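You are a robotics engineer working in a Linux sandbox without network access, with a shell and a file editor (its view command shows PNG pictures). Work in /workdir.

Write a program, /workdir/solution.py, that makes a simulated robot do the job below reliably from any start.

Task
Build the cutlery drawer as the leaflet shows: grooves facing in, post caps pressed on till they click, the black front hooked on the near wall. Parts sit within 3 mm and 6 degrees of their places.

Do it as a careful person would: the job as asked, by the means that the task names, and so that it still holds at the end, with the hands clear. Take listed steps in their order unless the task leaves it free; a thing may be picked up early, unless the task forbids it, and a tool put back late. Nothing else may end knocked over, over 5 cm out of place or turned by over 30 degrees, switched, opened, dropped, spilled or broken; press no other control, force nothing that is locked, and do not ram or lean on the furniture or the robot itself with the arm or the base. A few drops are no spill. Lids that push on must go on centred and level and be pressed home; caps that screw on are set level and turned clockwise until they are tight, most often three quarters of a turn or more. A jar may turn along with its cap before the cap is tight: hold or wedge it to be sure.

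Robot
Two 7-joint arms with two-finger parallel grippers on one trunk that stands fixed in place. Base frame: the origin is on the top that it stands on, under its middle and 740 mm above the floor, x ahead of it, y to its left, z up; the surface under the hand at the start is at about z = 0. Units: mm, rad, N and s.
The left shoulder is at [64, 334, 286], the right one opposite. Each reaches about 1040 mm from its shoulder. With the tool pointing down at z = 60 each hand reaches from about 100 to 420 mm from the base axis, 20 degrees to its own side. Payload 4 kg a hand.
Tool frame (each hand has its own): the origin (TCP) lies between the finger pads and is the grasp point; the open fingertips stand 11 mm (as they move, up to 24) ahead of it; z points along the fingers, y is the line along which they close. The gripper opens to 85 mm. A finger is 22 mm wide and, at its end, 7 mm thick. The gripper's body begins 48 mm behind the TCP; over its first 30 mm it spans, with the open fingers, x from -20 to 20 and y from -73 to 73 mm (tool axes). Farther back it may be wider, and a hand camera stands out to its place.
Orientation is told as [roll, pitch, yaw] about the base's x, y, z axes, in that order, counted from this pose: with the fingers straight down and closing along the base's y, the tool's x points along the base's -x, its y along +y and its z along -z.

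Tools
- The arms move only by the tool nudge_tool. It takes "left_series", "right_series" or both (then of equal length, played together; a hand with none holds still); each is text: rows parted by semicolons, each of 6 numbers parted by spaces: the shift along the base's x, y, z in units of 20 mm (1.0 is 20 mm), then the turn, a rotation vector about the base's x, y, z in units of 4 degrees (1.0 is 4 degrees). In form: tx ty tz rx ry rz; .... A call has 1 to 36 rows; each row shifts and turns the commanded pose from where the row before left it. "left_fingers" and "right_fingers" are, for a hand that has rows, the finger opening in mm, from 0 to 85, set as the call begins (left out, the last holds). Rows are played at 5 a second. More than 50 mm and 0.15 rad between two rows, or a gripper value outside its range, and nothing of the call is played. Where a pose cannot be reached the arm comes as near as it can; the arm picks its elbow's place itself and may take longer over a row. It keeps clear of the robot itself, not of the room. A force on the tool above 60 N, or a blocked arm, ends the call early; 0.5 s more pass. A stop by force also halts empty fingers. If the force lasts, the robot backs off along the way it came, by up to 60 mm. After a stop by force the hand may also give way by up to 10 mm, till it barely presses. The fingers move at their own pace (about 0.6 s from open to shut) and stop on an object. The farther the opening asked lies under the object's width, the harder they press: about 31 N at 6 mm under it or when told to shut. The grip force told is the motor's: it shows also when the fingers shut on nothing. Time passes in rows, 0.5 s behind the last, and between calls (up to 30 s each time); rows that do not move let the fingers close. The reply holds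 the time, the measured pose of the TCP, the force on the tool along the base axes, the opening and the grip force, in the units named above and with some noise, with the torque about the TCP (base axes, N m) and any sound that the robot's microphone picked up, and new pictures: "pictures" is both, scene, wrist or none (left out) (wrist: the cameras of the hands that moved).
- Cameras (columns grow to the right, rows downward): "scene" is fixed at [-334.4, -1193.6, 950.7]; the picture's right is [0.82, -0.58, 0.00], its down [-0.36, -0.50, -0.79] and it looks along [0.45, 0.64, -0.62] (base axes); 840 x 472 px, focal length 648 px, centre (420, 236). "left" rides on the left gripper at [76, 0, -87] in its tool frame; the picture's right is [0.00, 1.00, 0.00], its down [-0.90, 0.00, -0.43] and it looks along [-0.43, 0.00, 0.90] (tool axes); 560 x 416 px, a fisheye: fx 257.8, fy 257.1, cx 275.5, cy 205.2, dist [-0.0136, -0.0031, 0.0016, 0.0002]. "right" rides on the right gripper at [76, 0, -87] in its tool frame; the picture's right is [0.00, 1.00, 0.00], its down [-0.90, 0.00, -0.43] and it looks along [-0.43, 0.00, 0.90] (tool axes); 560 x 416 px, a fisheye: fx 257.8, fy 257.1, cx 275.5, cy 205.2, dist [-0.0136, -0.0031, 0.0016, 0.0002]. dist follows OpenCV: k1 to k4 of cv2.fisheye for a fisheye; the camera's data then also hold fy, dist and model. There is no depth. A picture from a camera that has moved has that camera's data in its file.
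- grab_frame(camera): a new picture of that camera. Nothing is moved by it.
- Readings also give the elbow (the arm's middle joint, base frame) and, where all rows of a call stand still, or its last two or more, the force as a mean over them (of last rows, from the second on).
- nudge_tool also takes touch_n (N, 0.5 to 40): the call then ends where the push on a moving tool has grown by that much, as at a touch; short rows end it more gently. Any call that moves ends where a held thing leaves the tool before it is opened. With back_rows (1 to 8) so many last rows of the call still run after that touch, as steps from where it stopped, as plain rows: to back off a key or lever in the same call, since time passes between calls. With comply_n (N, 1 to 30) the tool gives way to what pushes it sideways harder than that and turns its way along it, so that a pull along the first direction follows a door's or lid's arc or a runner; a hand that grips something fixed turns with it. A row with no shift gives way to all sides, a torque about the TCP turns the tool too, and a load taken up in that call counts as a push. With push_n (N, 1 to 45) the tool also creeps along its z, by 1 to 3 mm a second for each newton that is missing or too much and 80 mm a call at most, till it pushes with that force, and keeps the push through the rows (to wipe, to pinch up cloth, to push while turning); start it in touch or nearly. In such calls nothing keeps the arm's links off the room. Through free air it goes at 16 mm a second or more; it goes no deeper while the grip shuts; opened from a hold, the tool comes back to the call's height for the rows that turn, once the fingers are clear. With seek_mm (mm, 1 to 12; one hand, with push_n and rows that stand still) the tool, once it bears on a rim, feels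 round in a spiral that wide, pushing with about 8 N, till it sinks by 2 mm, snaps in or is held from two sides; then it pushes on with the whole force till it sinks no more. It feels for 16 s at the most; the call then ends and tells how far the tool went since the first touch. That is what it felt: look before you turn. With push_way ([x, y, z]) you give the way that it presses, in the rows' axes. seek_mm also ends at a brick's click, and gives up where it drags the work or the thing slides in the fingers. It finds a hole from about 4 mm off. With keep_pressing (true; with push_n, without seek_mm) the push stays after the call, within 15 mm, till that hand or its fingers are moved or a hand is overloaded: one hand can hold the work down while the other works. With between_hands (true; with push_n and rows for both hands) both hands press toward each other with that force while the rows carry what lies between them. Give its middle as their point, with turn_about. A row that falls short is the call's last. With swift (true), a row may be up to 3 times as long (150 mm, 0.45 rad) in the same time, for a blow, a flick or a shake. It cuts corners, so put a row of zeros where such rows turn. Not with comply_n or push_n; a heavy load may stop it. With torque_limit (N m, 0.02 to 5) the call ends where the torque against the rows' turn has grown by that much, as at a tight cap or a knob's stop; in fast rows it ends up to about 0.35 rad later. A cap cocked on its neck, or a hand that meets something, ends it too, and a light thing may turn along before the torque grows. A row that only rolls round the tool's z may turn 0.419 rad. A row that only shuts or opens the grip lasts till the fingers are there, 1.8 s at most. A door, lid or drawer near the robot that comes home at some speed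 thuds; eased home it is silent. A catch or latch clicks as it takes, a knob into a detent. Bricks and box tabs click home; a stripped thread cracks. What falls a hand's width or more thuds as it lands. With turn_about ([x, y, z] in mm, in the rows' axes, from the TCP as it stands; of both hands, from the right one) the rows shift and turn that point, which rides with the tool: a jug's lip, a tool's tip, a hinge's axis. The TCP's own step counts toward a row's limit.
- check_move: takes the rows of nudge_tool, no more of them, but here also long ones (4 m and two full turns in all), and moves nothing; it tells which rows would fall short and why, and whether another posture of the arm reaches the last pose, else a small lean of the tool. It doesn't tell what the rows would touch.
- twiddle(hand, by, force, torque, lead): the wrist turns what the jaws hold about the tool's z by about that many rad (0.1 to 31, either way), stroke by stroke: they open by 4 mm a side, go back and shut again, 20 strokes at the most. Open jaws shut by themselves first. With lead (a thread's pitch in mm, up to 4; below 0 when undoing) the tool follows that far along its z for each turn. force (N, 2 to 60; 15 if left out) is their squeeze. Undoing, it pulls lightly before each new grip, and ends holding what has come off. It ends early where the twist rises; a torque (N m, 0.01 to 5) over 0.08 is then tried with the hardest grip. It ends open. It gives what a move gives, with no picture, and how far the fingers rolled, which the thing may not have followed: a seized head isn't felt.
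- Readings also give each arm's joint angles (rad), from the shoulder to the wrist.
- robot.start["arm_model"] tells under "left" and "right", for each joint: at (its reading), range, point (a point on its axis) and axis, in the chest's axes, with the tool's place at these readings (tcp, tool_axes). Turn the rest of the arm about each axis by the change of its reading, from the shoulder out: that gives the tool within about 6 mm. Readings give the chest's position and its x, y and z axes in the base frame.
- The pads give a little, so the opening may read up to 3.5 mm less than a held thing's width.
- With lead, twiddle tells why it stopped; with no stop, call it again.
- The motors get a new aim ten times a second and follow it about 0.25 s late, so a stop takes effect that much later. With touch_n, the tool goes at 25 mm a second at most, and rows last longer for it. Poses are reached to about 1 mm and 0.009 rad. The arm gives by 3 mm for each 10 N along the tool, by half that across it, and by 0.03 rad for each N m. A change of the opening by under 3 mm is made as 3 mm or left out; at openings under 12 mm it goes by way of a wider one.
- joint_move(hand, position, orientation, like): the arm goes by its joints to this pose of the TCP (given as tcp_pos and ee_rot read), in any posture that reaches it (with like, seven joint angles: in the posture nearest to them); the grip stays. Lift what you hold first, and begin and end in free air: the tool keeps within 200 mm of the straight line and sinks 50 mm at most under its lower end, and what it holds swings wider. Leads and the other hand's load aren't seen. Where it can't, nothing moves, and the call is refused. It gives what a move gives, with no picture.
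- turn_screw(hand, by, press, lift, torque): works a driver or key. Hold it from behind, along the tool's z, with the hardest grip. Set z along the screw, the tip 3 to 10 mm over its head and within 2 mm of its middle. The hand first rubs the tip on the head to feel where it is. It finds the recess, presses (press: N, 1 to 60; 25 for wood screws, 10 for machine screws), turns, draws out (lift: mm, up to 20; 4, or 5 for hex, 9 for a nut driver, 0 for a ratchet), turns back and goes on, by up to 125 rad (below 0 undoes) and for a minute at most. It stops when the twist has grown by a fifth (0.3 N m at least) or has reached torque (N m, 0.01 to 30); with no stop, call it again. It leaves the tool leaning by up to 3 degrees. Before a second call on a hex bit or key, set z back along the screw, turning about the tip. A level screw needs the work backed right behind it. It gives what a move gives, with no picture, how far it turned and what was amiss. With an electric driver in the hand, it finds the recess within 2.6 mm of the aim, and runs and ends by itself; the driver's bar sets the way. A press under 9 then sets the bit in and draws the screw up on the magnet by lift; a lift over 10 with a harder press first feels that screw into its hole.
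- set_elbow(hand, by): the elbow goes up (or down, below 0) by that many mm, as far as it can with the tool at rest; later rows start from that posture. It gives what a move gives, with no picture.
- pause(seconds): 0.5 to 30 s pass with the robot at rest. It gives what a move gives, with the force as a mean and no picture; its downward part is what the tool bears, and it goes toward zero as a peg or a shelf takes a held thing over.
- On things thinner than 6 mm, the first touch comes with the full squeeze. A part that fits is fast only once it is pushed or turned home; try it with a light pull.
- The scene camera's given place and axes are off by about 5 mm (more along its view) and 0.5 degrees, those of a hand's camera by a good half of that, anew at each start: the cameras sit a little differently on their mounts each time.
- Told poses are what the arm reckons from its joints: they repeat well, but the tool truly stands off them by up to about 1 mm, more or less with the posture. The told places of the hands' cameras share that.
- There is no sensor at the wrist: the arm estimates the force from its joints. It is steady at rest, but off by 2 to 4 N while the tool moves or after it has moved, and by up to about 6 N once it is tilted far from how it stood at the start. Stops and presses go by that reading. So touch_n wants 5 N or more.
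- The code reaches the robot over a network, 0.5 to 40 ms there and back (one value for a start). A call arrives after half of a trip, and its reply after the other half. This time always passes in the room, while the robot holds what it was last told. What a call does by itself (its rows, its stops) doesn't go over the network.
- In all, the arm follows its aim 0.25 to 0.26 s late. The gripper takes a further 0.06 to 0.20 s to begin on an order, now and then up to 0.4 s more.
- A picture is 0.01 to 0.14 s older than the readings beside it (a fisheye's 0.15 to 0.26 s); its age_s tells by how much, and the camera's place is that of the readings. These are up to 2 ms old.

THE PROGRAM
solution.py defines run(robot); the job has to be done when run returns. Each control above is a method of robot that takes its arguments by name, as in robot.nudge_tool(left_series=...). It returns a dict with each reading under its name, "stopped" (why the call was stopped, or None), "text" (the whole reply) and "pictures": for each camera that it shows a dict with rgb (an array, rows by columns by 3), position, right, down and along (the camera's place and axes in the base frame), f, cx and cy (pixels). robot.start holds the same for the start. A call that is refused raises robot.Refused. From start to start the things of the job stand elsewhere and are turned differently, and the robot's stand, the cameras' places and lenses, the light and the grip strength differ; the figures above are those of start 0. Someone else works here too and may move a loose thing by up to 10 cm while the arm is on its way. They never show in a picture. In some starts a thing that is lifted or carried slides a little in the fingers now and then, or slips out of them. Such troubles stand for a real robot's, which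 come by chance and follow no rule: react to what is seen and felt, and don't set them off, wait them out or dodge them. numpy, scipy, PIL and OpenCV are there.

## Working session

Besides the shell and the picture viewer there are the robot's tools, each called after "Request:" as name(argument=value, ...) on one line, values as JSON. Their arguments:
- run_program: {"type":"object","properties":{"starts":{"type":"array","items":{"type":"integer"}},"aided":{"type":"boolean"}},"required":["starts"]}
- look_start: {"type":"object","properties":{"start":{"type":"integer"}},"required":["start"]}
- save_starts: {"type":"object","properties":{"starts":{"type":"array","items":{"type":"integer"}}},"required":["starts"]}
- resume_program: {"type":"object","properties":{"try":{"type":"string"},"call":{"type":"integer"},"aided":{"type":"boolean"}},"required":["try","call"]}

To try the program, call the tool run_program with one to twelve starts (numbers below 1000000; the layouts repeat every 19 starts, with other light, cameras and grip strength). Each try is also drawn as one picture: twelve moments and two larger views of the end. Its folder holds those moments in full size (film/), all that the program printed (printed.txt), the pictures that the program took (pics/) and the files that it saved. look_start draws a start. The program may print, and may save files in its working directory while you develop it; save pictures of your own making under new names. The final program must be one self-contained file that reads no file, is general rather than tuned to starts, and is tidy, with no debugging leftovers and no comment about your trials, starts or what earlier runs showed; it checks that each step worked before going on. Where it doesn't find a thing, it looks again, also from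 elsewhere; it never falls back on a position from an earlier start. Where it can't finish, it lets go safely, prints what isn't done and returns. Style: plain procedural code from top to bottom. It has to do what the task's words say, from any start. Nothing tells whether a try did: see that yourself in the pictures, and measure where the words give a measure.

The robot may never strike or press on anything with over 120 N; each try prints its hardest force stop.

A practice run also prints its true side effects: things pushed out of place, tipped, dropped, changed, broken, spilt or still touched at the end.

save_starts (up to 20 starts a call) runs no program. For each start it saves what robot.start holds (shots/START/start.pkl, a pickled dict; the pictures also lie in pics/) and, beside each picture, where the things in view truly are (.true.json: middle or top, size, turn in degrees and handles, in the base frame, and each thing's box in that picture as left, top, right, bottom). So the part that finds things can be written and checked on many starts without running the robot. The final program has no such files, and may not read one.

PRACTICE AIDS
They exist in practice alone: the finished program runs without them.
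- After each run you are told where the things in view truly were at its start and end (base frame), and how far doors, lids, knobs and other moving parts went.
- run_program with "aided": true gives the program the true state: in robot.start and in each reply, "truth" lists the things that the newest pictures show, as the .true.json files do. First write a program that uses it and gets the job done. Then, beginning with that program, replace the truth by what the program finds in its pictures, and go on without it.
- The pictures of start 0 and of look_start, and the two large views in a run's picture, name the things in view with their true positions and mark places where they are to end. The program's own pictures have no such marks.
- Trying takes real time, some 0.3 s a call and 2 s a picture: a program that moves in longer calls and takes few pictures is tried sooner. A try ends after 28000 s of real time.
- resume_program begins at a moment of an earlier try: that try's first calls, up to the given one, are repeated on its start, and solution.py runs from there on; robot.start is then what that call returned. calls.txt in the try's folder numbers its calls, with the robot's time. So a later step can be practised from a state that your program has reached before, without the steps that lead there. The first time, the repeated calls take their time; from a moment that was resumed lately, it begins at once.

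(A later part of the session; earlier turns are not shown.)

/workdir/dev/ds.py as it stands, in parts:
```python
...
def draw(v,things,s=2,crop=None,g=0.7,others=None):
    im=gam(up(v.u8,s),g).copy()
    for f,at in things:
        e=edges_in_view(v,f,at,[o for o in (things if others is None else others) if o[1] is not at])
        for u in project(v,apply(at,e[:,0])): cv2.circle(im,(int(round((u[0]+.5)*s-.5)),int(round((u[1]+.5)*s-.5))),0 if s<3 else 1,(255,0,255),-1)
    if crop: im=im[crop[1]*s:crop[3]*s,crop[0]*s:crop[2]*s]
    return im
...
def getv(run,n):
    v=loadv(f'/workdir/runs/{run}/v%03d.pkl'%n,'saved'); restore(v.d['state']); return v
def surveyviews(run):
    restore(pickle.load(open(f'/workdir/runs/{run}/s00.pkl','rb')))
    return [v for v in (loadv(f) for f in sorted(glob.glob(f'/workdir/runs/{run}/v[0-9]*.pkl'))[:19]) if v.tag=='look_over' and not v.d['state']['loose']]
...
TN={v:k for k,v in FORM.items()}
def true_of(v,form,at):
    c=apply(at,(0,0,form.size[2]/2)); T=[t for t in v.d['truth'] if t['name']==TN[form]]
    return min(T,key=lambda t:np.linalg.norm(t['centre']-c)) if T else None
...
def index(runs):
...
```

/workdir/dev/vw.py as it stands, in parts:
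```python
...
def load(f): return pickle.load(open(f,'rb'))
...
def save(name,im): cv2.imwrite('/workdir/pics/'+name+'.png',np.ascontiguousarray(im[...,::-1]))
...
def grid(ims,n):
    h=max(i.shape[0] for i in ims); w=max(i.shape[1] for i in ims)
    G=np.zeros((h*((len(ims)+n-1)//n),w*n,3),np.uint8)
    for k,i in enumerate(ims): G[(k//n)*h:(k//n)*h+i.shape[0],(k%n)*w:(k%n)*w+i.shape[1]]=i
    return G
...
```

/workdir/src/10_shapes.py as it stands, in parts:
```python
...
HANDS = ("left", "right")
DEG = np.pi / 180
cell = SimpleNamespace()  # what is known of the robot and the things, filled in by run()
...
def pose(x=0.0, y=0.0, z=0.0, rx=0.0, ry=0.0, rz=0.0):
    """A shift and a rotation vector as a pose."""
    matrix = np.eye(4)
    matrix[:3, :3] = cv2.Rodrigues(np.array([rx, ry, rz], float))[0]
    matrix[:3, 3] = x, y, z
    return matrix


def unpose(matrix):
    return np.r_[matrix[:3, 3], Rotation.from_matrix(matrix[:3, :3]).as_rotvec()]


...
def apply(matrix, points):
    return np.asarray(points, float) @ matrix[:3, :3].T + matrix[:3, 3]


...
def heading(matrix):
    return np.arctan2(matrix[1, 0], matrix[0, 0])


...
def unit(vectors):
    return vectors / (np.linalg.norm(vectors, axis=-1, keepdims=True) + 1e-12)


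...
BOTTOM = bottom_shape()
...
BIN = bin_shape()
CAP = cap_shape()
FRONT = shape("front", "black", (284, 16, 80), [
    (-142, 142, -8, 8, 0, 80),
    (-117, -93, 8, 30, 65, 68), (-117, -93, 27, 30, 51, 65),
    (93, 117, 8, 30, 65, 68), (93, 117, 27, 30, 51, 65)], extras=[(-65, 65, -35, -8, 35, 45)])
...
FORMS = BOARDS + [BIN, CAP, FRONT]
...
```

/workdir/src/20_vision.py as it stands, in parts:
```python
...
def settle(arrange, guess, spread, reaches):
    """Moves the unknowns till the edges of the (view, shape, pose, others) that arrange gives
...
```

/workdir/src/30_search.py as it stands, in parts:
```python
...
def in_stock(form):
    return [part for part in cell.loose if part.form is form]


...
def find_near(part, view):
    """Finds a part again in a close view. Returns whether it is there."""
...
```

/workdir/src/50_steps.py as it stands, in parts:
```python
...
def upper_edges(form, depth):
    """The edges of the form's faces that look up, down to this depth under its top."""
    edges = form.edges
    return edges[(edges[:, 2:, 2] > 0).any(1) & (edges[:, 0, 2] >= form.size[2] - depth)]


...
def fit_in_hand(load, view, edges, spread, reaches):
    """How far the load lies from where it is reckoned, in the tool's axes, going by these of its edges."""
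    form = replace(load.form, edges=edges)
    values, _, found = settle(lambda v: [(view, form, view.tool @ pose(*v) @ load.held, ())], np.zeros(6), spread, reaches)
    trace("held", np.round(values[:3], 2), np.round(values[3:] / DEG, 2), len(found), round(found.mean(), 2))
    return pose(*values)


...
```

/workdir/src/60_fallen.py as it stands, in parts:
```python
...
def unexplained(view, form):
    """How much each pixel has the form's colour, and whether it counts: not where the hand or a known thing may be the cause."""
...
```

```bash
cd /workdir; cp -r src src_019; cat > /tmp/h.py <<'EOF'
exec(open('/workdir/dev/ds.py').read())
trace=lambda *a:None
runs=[os.path.basename(d) for d in sorted(glob.glob('/workdir/runs/01[6789]_*'))]
I=[r for r in index(runs) if r[2]=='take_aim' and r[3] in (4,5,6) and r[5]]
import collections
R=collections.defaultdict(list)
for run,n,*_ in I:
    v=getv(run,n); L=cell.load; at=v.tool@L.held; t=true_of(v,L.form,at)
    if t is None: continue
    c=apply(at,(0,0,L.form.size[2]/2)); d=np.array(t['centre'])-c
    if np.linalg.norm(d)>25: continue
    row=[]
    for sp in ((2,1,0,0,0,.008),(1.2,1,3,0,0,.008),(1.0,1,6,0,0,.008)):
        D=fit_in_hand(L,v,upper_edges(L.form,13),sp,(12,8,4,2))
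        a2=v.tool@D@L.held; e=(apply(a2,(0,0,L.form.size[2]/2))-t['centre']); ex=v.tool[:3,0].copy(); ex[2]=0
        row.append((e@unit(ex),e[2]))
    R[L.form.name].append((run,n,-d@unit(ex),-d[2],row))
for k,L in R.items():
    print(k,len(L)); z0=np.median([r[3] for r in L]); x0=np.median([r[2] for r in L])
    ok=[r for r in L if abs(r[3]-z0)<2.5]; A=np.array([[r[2],r[3],*np.ravel(r[4])] for r in ok]); print(' mean',A.mean(0).round(1),'\n sd',A.std(0).round(1),'\n max',np.abs(A-A.mean(0)).max(0).round(1))
    for r in L:
        if abs(r[3]-z0)>=2.5: print('  ',r[0],r[1],np.round([r[2],r[3],*np.ravel(r[4])],1))
EOF
OMP_NUM_THREADS=1 python /tmp/h.py
```

```text
bin 45
 mean [-0.2 -0.3 -0.2 -0.3 -0.1 -0.1 -0.1 -0.1] 
 sd [1.3 0.5 1.4 0.5 1.5 0.7 1.5 0.7] 
 max [4.6 1.1 5.5 1.1 6.3 3.  6.2 3. ]
   019_start77 58 [ 0.5  6.7  2.1  6.8  0.4 -0.1  0.3 -0.1]
   019_start77 60 [ 0.4  7.1  0.8  7.1 -0.9 -0.1 -0.9 -0.1]
post cap 58
 mean [ 0.1 -0.1 -0.4 -0.  -0.9 -0.7 -0.6 -0.4] 
 sd [0.9 0.4 0.8 0.3 1.1 1.  1.1 1.1] 
 max [2.2 1.1 1.5 0.8 2.5 2.5 2.6 2.7]
front 9
 mean [ 0.2 -0.1  0.  -0.1  0.4 -2.7  0.4 -2.8] 
 sd [0.5 0.3 0.3 0.3 0.3 0.8 0.3 0.8] 
 max [0.9 0.6 0.5 0.6 0.6 1.6 0.6 1.6]
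```

```bash
cd /workdir; cat >> /tmp/h.py <<'EOF'
for r in R['bin']:
    if max(abs(r[2]),abs(r[4][1][0]))>2: print(r[0],r[1],np.round([r[2],r[3],*np.ravel(r[4])],1))
EOF
sed -i 's/r\[3\] in (4,5,6)/r[3] in (4,)/' /tmp/h.py; OMP_NUM_THREADS=1 python /tmp/h.py | tail -n +7; cat > /tmp/s.py <<'EOF'
exec(open('/workdir/dev/ds.py').read())
ims=[]
for run,n in (('019_start67',78),('019_start67',80),('019_start71',52),('019_start71',54)):
    v=getv(run,n); m=unexplained(v,BIN)
    ims+=[v.u8,(np.dstack([m[...,0],m[...,0],m[...,1]*.4+m[...,0]*.6])*255).astype(np.uint8)]
save('s',grid([i[20:330,80:480] for i in ims],4))
EOF
OMP_NUM_THREADS=1 python /tmp/s.py
```

```text
016_start43 42 [1.5 0.2 1.6 0.2 2.2 0.6 2.2 0.6]
016_start46 40 [-2.2 -0.5 -0.1 -0.5 -0.1 -0.5 -0.1 -0.5]
019_start68 40 [-3.6 -0.4 -3.5 -0.4 -3.2  0.3 -3.2  0.3]
019_start68 43 [-4.8 -1.2 -5.8 -1.2 -6.4 -3.1 -6.4 -3.1]
019_start68 46 [-3.7 -1.3 -5.3 -1.3 -5.4 -1.8 -5.3 -1.8]
```

View /workdir/pics/s.png

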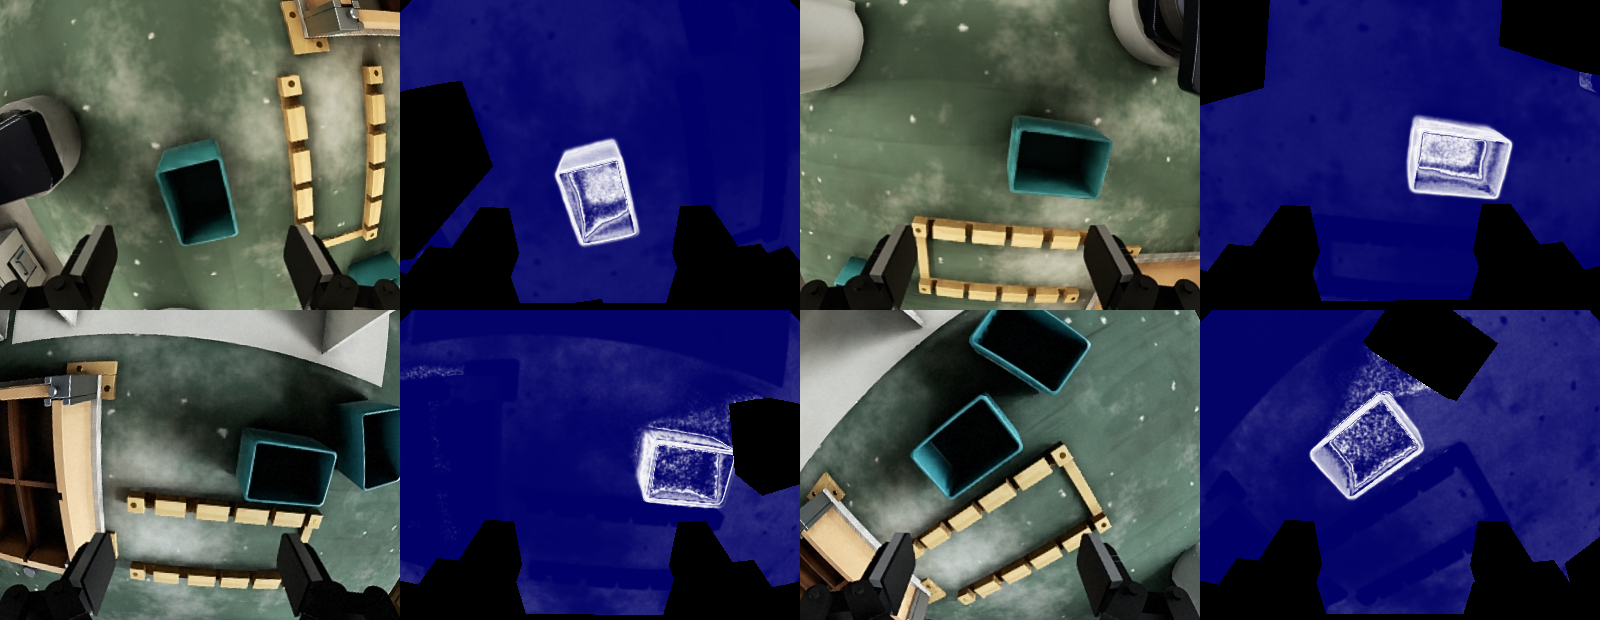

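```bash
cd /workdir; cat > /tmp/s.py <<'EOF'
exec(open('/workdir/dev/ds.py').read())
ims=[]
for run,n in (('019_start68',39),('019_start68',40),('019_start68',43),('019_start68',37)):
    v=getv(run,n); L=cell.load
    if L is None: 
        part=min(in_stock(BIN),key=lambda p:np.linalg.norm(p.at[:2,3]-v.tool[:2,3])); find_near(part,v); at=part.at
    else: at=v.tool@fit_in_hand(L,v,upper_edges(L.form,13),(1.2,1,3,0,0,.008),(12,8,4,2))@L.held
    t=true_of(v,BIN,at); print(n,v.tag,np.round(apply(at,(0,0,28)),1),t['centre'],t['yaw'],heading(at)/DEG)
    ims.append(draw(v,[(BIN,at)],3,(170,130,390,350),0.7))
save('s',grid(ims,4)[:, :])
EOF
OMP_NUM_THREADS=1 python /tmp/s.py; python -c "
import cv2; im=cv2.imread('/workdir/pics/s.png'); cv2.imwrite('/workdir/pics/s.png',cv2.resize(im,None,fx=.7,fy=.7,interpolation=cv2.INTER_AREA))"
```

```text
# near 0.52 0.97
39 approach [ 386.  -315.9   27.8] [387.0, -320.0, 28.0] -179.0 90.20307936126463
# held [ 0.36  0.65 -0.63] [ 0.    0.   -0.09] 95 0.88
40 take_aim [345.8 204.7 131.3] [349.0, 205.0, 131.0] -90.0 179.48750504007154
# held [-1.62  0.49  1.92] [0.   0.   0.96] 98 0.41
43 take_aim [431.6 141.5 127.9] [438.0, 139.0, 131.0] 87.0 178.83165923783227
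# held [-0.5   0.97  2.06] [0.   0.   0.14] 58 0.88
37 take_aim [389.8 231.  121.6] [472.0, -185.0, 28.0] 9.0 -0.047948169919209936
```

View /workdir/pics/s.png

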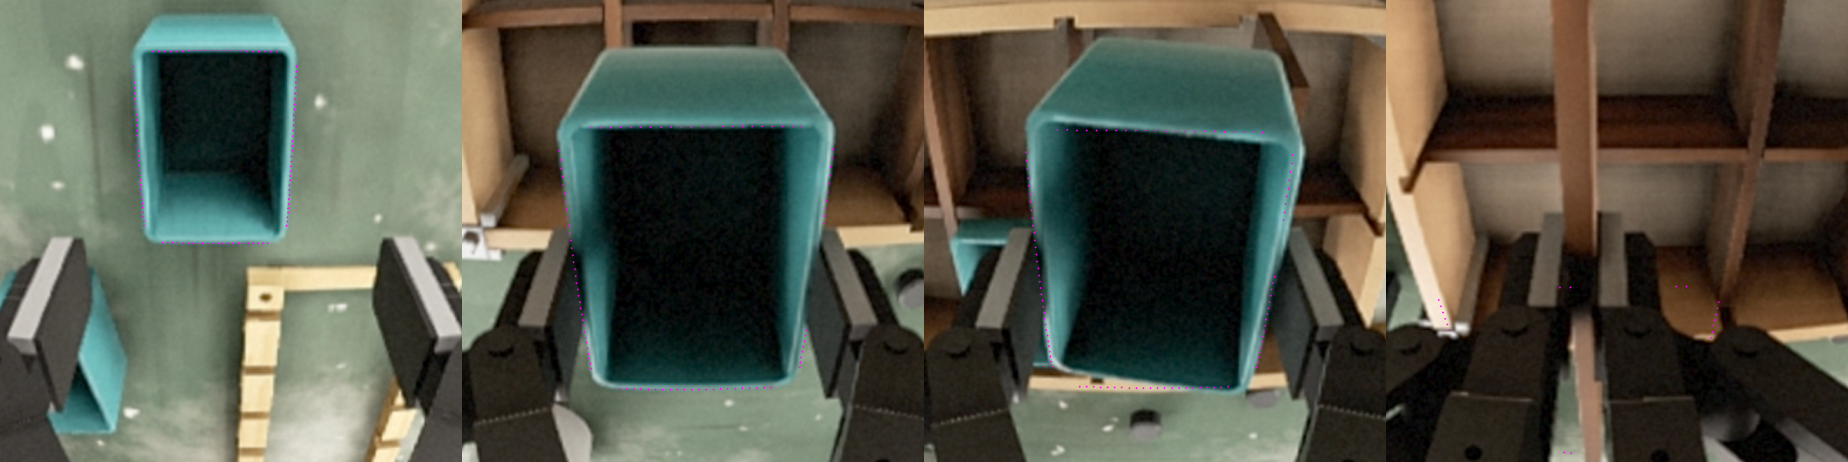

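```bash
cd /workdir; cat > /tmp/c.py <<'EOF'
exec(open('/workdir/dev/ds.py').read())
trace=lambda *a:None
import collections
runs=[os.path.basename(d) for d in sorted(glob.glob('/workdir/runs/01[69]_*'))]
for run in runs:
    E=collections.defaultdict(list)
    for _,n,tag,lf,nb,tr,z in index([run]):
        if tag=='take_aim' and tr:
            d=pickle.load(open(f'/workdir/runs/{run}/v%03d.pkl'%n,'rb')); L=d['state']['load']; form=FORMS[lf]
            if form is FRONT or form is CAP: continue
            at=d['tool']@L['held']; c=apply(at,(0,0,form.size[2]/2)); T=[t for t in d['truth'] if t['name']==TN[form]]
            if not T: continue
            e=min((c-t['centre'] for t in T),key=np.linalg.norm)
            if abs(e[2])<2: E[d['hand']].append((e@d['tool'][:3,0],form.name[0]+form.name[-1]))
            M=d['state']['mount']
    print(run,' | '.join('%s %s: %s'%(h[0],np.round(unpose(M[h])*[1,1,1,57,57,57],1).tolist(),' '.join('%.1f'%x[0]+('b' if x[1]=='bn' else '') for x in E[h][:9])) for h in HANDS))
EOF
OMP_NUM_THREADS=1 python /tmp/c.py | sed 's/, / /g; s/start//'
```

```text
016_40 l [1.0 -0.6 -1.0 0.0 -0.2 -0.0]: -0.6 | r [0.6 -2.5 -1.3 -0.1 0.1 -0.1]: -0.8 -0.2 0.4 0.6 -0.8 0.4 0.2 0.7 1.6b
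016_41 l [-0.7 -2.0 0.7 -0.1 0.1 0.1]: 1.4 | r [2.5 -0.1 2.9 -0.3 0.3 -0.1]: -0.5 -0.1 0.6 0.2 0.1 -0.4 -0.0 0.2b -0.6b
016_42 l [0.9 1.8 0.4 -0.1 0.2 -0.4]: 0.2 0.4 -1.6 -0.9 -0.3 -0.5 0.0 -0.9 -0.3 | r [0.5 -2.6 7.6 -0.2 -0.3 0.1]: 
016_43 l [-0.7 2.0 -3.5 -0.5 0.3 0.3]: 0.5 -0.5 0.0 0.1 -0.3 -0.5 -0.8 0.8 -0.1 | r [1.1 -0.8 3.5 -0.3 0.2 0.0]: 
016_44 l [0.7 -2.5 1.1 0.0 0.3 -0.2]: -0.9 1.6 1.4 1.0 1.3 -0.2 -0.6 | r [-1.5 -1.2 2.0 -0.5 0.0 -0.1]: 
016_45 l [3.2 0.2 -1.3 -0.1 -0.1 -0.0]: -0.3 | r [-3.2 -0.2 5.4 -0.1 0.0 0.1]: 0.7 0.4 0.3 -1.1 -0.1 -0.3 -0.1 -0.1b
016_46 l [2.6 1.9 -0.3 -0.1 0.0 -0.0]: 0.8 | r [0.5 -3.0 1.9 0.0 -0.1 -0.0]: -0.1 -0.6 -0.3 0.6 -0.6 -0.8 -1.4 -2.2b -0.6b
016_47 l [1.4 -1.3 0.0 0.3 0.1 -0.1]: 0.3 0.5 -1.1 -0.5 -0.5 | r [0.6 -0.2 -0.6 -0.1 -0.1 -0.2]: 
016_48 l [2.4 -0.7 -3.8 -0.4 0.2 -0.1]: -0.0 -0.7 0.1 1.0 -1.4 -0.7 0.2 1.5 | r [-1.3 -1.6 -1.9 -0.2 0.0 -0.2]: 0.8b 1.3b
016_49 l [2.1 -3.0 2.2 -0.2 0.1 -0.4]: -0.4 -0.2 0.6 1.2 -1.6 -2.1 -0.1 1.8 | r [4.0 -1.6 -1.5 -0.2 -0.2 -0.1]: 1.5b 0.5b
016_50 l [4.2 -0.6 -1.1 -0.1 0.1 -0.3]: 1.7 0.8 -0.2 0.5 -1.2 -2.5 0.0 -0.5b | r [2.7 -0.6 -3.5 -0.1 0.2 -0.0]: 0.3b
016_51 l [-0.3 -1.9 -4.1 -0.5 -0.0 0.2]: 0.6 -0.8 -0.5 0.0 0.2 -1.0 -1.5 -0.6 | r [2.7 -2.1 -1.3 0.0 0.2 0.2]: -1.2b -0.2b
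019_66 l [-1.6 1.1 -5.1 -0.2 0.2 0.0]: 0.1 0.7 0.3 0.7 -0.4 -1.0 -1.1 -0.4 | r [2.6 1.6 2.0 0.2 -0.2 -0.1]: 0.4b 0.2b
019_67 l [0.8 3.2 4.9 -0.2 -0.1 0.2]: 0.0 0.1 0.2 0.3 1.1 -0.3 0.0 0.6 -1.1 | r [1.4 3.1 1.8 0.3 -0.5 0.5]: 
019_68 l [6.0 0.3 -3.0 -0.2 0.2 0.3]: 1.0 1.4 0.5 0.2 -1.1 0.1 0.6 -0.4 | r [-0.8 0.9 -0.5 0.3 -0.4 0.3]: -3.6b -4.8b -3.7b
019_69 l [-0.5 3.5 3.0 -0.2 0.1 0.2]: 1.2 0.6 0.8 -1.6 -0.1 1.3 1.2 1.3 -1.4 | r [-2.1 -0.7 4.4 -0.3 0.1 0.3]: 0.5b -0.4b -0.6b 0.3b -0.4b
019_70 l [-0.4 5.1 -6.4 0.0 -0.2 0.2]: -0.2 0.1 0.3 0.2 -0.1 0.1 0.5 -0.2 0.6 | r [2.0 -1.3 3.2 0.0 -0.1 0.1]: 
019_71 l [-0.3 2.5 -3.1 -0.2 0.1 -0.2]: -0.6 0.7 0.3 1.7 -1.2 -1.3 -0.0 0.2 1.8b | r [1.0 -0.2 -4.0 0.1 -0.4 -0.2]: -0.2b
019_72 l [-0.5 -2.0 -1.4 -0.0 -0.1 0.1]: 0.4 | r [1.0 -1.8 -3.9 -0.5 -0.3 -0.1]: 0.6 0.4 0.1 0.4 -0.3 0.0 -0.1b 1.0b
019_73 l [0.6 1.4 1.7 -0.1 0.2 -0.2]: 0.4 1.3 -0.6 -0.3 -0.9 0.4 -0.0 -0.3b | r [-2.3 -0.3 1.4 -0.1 0.1 0.1]: -1.0b
019_74 l [1.4 1.5 2.5 0.1 -0.3 0.1]: 0.4 0.4 -0.4 -0.4 0.4 0.1 -0.5 -0.7 -0.9 | r [3.3 -0.8 3.2 -0.3 0.1 0.1]: -0.7b
019_75 l [-0.7 0.8 2.3 -0.2 -0.0 0.4]: -0.3 | r [0.9 -0.0 -0.6 -0.2 0.3 0.2]: -0.7 1.2 -0.2 -0.4 0.0 -0.3 -0.5 -0.0b 0.4b
019_76 l [-0.6 0.8 0.2 0.4 0.1 0.0]: -0.4 | r [-2.1 -2.9 2.8 -0.2 0.3 0.0]: 1.1 -0.2 1.4 1.3 0.9 0.5 0.4 -0.2b 0.2b
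019_77 l [3.0 1.4 6.0 0.0 0.2 -0.1]: 0.4 0.3 1.0 -0.5 -0.3 0.1 0.3 -0.2 | r [2.9 1.1 -0.3 -0.4 -0.2 0.0]: 1.1b
```

```bash
cd /workdir; cat > /tmp/c2.py <<'EOF'
exec(open('/workdir/dev/ds.py').read())
trace=lambda *a:None
for run in sys.argv[1:]:
    V=surveyviews(run); st=pickle.load(open(f'/workdir/runs/{run}/s00.pkl','rb'))
    print(run,[ (h,np.round(unpose(st['drawer_for'][h])*[1,1,1,57,57,57],1).tolist()) for h in HANDS])
    for h in ['right']:
        W=[v for v in V if v.hand==h]; D0=[v for v in V if v.d['drawer'] is not None][0].d['drawer']
        near=[v for v in W if np.linalg.norm(v.tool[:2,3]-D0[:2,3])<600]
        print(np.round(unpose(D0),2),[(v.n,np.round(v.tool[:3,3]).tolist(),round(heading(v.tool)/DEG)) for v in near])
        def arrange(values):
            for view in W: view.camera = view.told @ pose(*values[:6])
            return [(view, BOTTOM, D0 @ pose(*values[6:9], rz=values[9]), ()) for view in near]
        for reaches in ((8,5,3,2,1.5),(12,12,8,8,5,5,3,2,1.5)):
            values, _, found = settle(arrange, np.zeros(10), (3, 3, 4, 0.007, 0.007, 0.007, 8, 8, 1, 0.05), reaches)
            print(np.round(values[:6]*[1,1,1,57,57,57],1),np.round(unpose(arrange(values)[0][2])*[1,1,1,57,57,57],1),found.mean(),len(found))
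EOF
OMP_NUM_THREADS=1 python /tmp/c2.py 019_start68 019_start69; python - <<'EOF'
import pickle,glob,numpy as np
for f in sorted(glob.glob('/workdir/runs/01[6789]_*/s00.pkl')):
    s=pickle.load(open(f,'rb'))['drawer_for']; print(f.split('/')[3][9:],np.round(s['right'][:3,3]-s['left'][:3,3],1),end='; ')
EOF
```

```text
019_start68 [('left', [389.6, 169.1, -0.2, 0.0, 0.0, -0.0]), ('right', [389.6, 173.6, -0.1, 0.0, 0.0, -0.4])]
[393.3 178.7   0.    0.    0.    0. ] [(1, [339.0, -249.0, 402.0], 0), (3, [368.0, -261.0, 241.0], 0), (4, [258.0, -111.0, 240.0], 0), (5, [394.0, 154.0, 216.0], 90), (6, [369.0, 179.0, 129.0], 0), (7, [393.0, 204.0, 215.0], -90)]
[-0.8  0.9 -0.5  0.3 -0.4  0.3] [389.6 173.6  -0.1   0.    0.   -0.4] 0.6309557372427403 3547
[-2.4 -1.9 -1.9  0.3  0.  -0.1] [389.6 170.1  -0.    0.    0.    0.1] 0.8847343266797864 3557
019_start69 [('left', [389.0, 170.7, 0.3, 0.0, 0.0, -0.1]), ('right', [389.7, 170.3, 0.3, 0.0, 0.0, 0.0])]
[396.7 172.2   0.    0.    0.    0. ] [(1, [339.0, -250.0, 400.0], 0), (3, [372.0, -268.0, 240.0], 0), (4, [261.0, -118.0, 240.0], 0), (5, [397.0, 148.0, 215.0], 90), (6, [371.0, 173.0, 131.0], 0), (7, [397.0, 197.0, 215.0], -90)]
[-2.1 -0.7  4.4 -0.3  0.1  0.3] [389.7 170.3   0.3   0.    0.    0. ] 0.8723653395784543 3416
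[-2.1 -0.7  4.4 -0.3  0.1  0.3] [389.7 170.3   0.3   0.    0.    0. ] 0.8729508196721312 3416
40 [ 1.4  0.1 -0. ]; 41 [-2.   0.3 -0.1]; 42 [ 0.2 -1.   0.1]; 43 [0.4 0.8 0.3]; 44 [ 0.5  1.7 -0.2]; 45 [-1.   0.1  0.1]; 46 [-1.5  0.3  0.1]; 47 [ 0.2 -0.6 -0.1]; 48 [-0.3  0.3  0.2]; 49 [-0.8 -0.6 -0.3]; 50 [-0.1 -1.7  0.1]; 51 [-0.9 -0.   0.2]; 52 [-0.5 -1.2 -0.1]; 53 [-0.8 -0.7  0.1]; 55 [-0.6  0.2  0.5]; 56 [ 0.8 -0.4  0.6]; 57 [-0.5  0.9 -0.1]; 58 [-1.5  0.  -0. ]; 59 [ 1.4  0.8 -0. ]; 60 [ 0.6  0.  -0.2]; 62 [-0.4  0.  -0.1]; 63 [-1.3 -1.   0.3]; 64 [-0.2 -0.3  0.1]; 66 [-0.4 -0.2  0.4]; 67 [ 2.9 -2.  -0.1]; 68 [-0.   4.5  0.1]; 69 [ 0.8 -0.4 -0. ]; 70 [-0.8  0.7  0.6]; 71 [-0.5  2.1  0.3]; 72 [ 0.   0.2 -0. ]; 73 [-0.8  0.8  0.1]; 74 [-0.1 -0.4 -0.1]; 75 [ 0.3 -0.6 -0.2]; 76 [0.9 2.7 0. ]; 77 [ 0.9 -1.2 -0.2]; 
```

```bash
cd /workdir; cat > /tmp/c2.py <<'EOF'
exec(open('/workdir/dev/ds.py').read())
trace=lambda *a:None
for run in sys.argv[1:]:
    run=os.path.basename(run)
    if not os.path.exists(f'/workdir/runs/{run}/s00.pkl'): continue
    V=surveyviews(run); out=run[9:]
    for reaches in ((8,5,3,2,1.5),(12,12,8,8,5,5,3,3,2,1.5)):
        D0=[v for v in V if v.d['drawer'] is not None][0].d['drawer']; res=[]
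        for h in HANDS[::-1]:
            W=[v for v in V if v.hand==h]
            near=[v for v in W if np.linalg.norm(v.tool[:2,3]-D0[:2,3])<600]
            def arrange(values):
                for view in W: view.camera = view.told @ pose(*values[:6])
                return [(view, BOTTOM, D0 @ pose(*values[6:9], rz=values[9]), ()) for view in near]
            values, _, found = settle(arrange, np.zeros(10), (3, 3, 4, 0.007, 0.007, 0.007, 8, 8, 1, 0.05), reaches)
            D0=arrange(values)[0][2]; T=min([(340,-280),(390,170),(340,220)],key=lambda p:np.linalg.norm(D0[:2,3]-p))
            res.append('%.2f (%4.1f %4.1f)'%(found.mean(),*(D0[:2,3]-T)))
        out+=' | '+' '.join(res)
    print(out,flush=True)
EOF
export OMP_NUM_THREADS=1; (python /tmp/c2.py runs/016_* runs/017_* > /tmp/a.txt & python /tmp/c2.py runs/018_* runs/019_* > /tmp/b.txt; wait); cat /tmp/a.txt /tmp/b.txt
```

```text
40 | 0.89 ( 0.4 -0.1) 0.81 (-1.0 -0.3) | 0.89 ( 0.4 -0.1) 0.82 (-1.0 -0.3)
41 | 0.84 (-0.4 -0.0) 0.90 ( 1.6 -0.3) | 0.84 (-0.4 -0.0) 0.90 ( 1.6 -0.3)
42 | 0.82 ( 0.2 -0.2) 0.79 ( 0.0  0.8) | 0.82 ( 0.2 -0.2) 0.79 ( 0.0  0.8)
43 | 0.81 ( 0.4  0.5) 0.85 ( 0.1 -0.3) | 0.81 ( 0.4  0.5) 0.85 ( 0.1 -0.3)
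44 | 0.83 ( 0.6  0.1) 0.81 ( 0.1 -1.6) | 0.83 ( 0.6  0.1) 0.81 ( 0.1 -1.6)
45 | 0.87 (-0.2 -0.3) 0.91 ( 0.8 -0.4) | 0.87 (-0.2 -0.3) 0.91 ( 0.8 -0.4)
46 | 0.81 (-0.4 -0.2) 0.90 ( 1.0 -0.4) | 0.81 (-0.4 -0.2) 0.90 ( 1.0 -0.4)
47 | 0.81 ( 0.0 -0.2) 0.89 (-0.2  0.4) | 0.81 ( 0.0 -0.2) 0.89 (-0.2  0.4)
48 | 0.84 ( 0.9 -0.6) 0.90 ( 1.2 -0.9) | 0.84 ( 0.9 -0.6) 0.90 ( 1.2 -0.9)
49 | 0.87 ( 0.7 -1.1) 0.84 ( 1.4 -0.4) | 0.87 ( 0.7 -1.1) 0.84 ( 1.4 -0.4)
50 | 0.88 (-0.3 -0.9) 0.87 (-0.2  0.8) | 0.88 (-0.3 -0.9) 0.87 (-0.2  0.8)
51 | 0.90 (-0.6  0.1) 0.89 ( 0.3  0.2) | 0.90 (-0.6  0.1) 0.89 ( 0.3  0.2)
52 | 0.86 (-1.1 -0.1) 0.88 (-0.6  1.2) | 0.86 (-1.1 -0.1) 0.88 (-0.6  1.2)
53 | 0.90 (-1.1 -0.3) 0.89 (-0.3  0.4) | 0.90 (-1.1 -0.3) 0.89 (-0.3  0.4)
55 | 0.85 ( 0.0 -0.7) 0.87 ( 0.7 -0.9) | 0.85 ( 0.1 -0.7) 0.87 ( 0.7 -0.9)
56 | 0.89 ( 0.6 -0.1) 0.84 (-0.2  0.3) | 0.89 ( 0.6 -0.1) 0.84 (-0.2  0.3)
57 | 0.82 (-0.1  0.4) 0.87 ( 0.3 -0.4) | 0.82 (-0.1  0.4) 0.87 ( 0.3 -0.4)
58 | 0.89 ( 0.3  0.7) 0.89 ( 1.9  0.7) | 0.89 ( 0.3  0.7) 0.89 ( 1.9  0.7)
59 | 0.78 ( 0.4  0.1) 0.76 (-1.0 -0.7) | 0.78 ( 0.4  0.1) 0.76 (-1.0 -0.7)
60 | 0.88 ( 0.6 -0.1) 0.87 (-0.1 -0.1) | 0.88 ( 0.6 -0.1) 0.87 (-0.1 -0.1)
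62 | 0.89 (-0.2  0.1) 0.91 ( 0.2  0.1) | 0.89 (-0.2  0.1) 0.91 ( 0.2  0.1)
63 | 0.85 (-1.9 -0.0) 0.84 (-0.6  1.0) | 0.85 (-1.9 -0.0) 0.84 (-0.6  1.0)
64 | 0.80 ( 0.3  0.1) 0.83 ( 0.5  0.4) | 0.80 ( 0.3  0.1) 0.83 ( 0.5  0.4)
66 | 0.85 (-0.6 -0.7) 0.86 (-0.2 -0.5) | 0.85 (-0.6 -0.7) 0.86 (-0.2 -0.5)
67 | 0.70 ( 2.9 -2.6) 0.87 (-0.0 -0.6) | 0.91 ( 0.1  0.2) 0.87 ( 0.0 -0.6)
68 | 0.63 (-0.4  3.6) 0.89 (-0.4 -0.9) | 0.88 (-0.4  0.1) 0.89 (-0.4 -0.9)
69 | 0.87 (-0.3  0.3) 0.89 (-1.0  0.7) | 0.87 (-0.3  0.3) 0.89 (-1.0  0.8)
70 | 0.91 ( 0.2  0.4) 0.81 ( 0.9 -0.3) | 0.91 ( 0.2  0.4) 0.81 ( 0.9 -0.3)
71 | 0.89 ( 0.3  0.8) 0.82 ( 0.8 -1.3) | 0.89 ( 0.3  0.8) 0.82 ( 0.8 -1.3)
72 | 0.80 ( 0.3  0.0) 0.78 ( 0.2 -0.1) | 0.80 ( 0.3  0.0) 0.78 ( 0.2 -0.2)
73 | 0.90 (-0.6  0.3) 0.91 ( 0.2 -0.5) | 0.90 (-0.6  0.3) 0.91 ( 0.2 -0.5)
74 | 0.85 (-0.5 -0.4) 0.84 (-0.4 -0.1) | 0.85 (-0.5 -0.4) 0.84 (-0.4 -0.1)
75 | 0.88 (-0.3 -0.6) 0.91 (-0.6  0.0) | 0.88 (-0.3 -0.6) 0.91 (-0.6  0.0)
76 | 0.83 ( 0.6  1.7) 0.91 (-0.3 -1.0) | 0.83 ( 0.6  1.7) 0.91 (-0.3 -1.0)
77 | 0.86 ( 0.8 -1.2) 0.83 (-0.1 -0.0) | 0.86 ( 0.8 -1.2) 0.83 (-0.1 -0.0)
```

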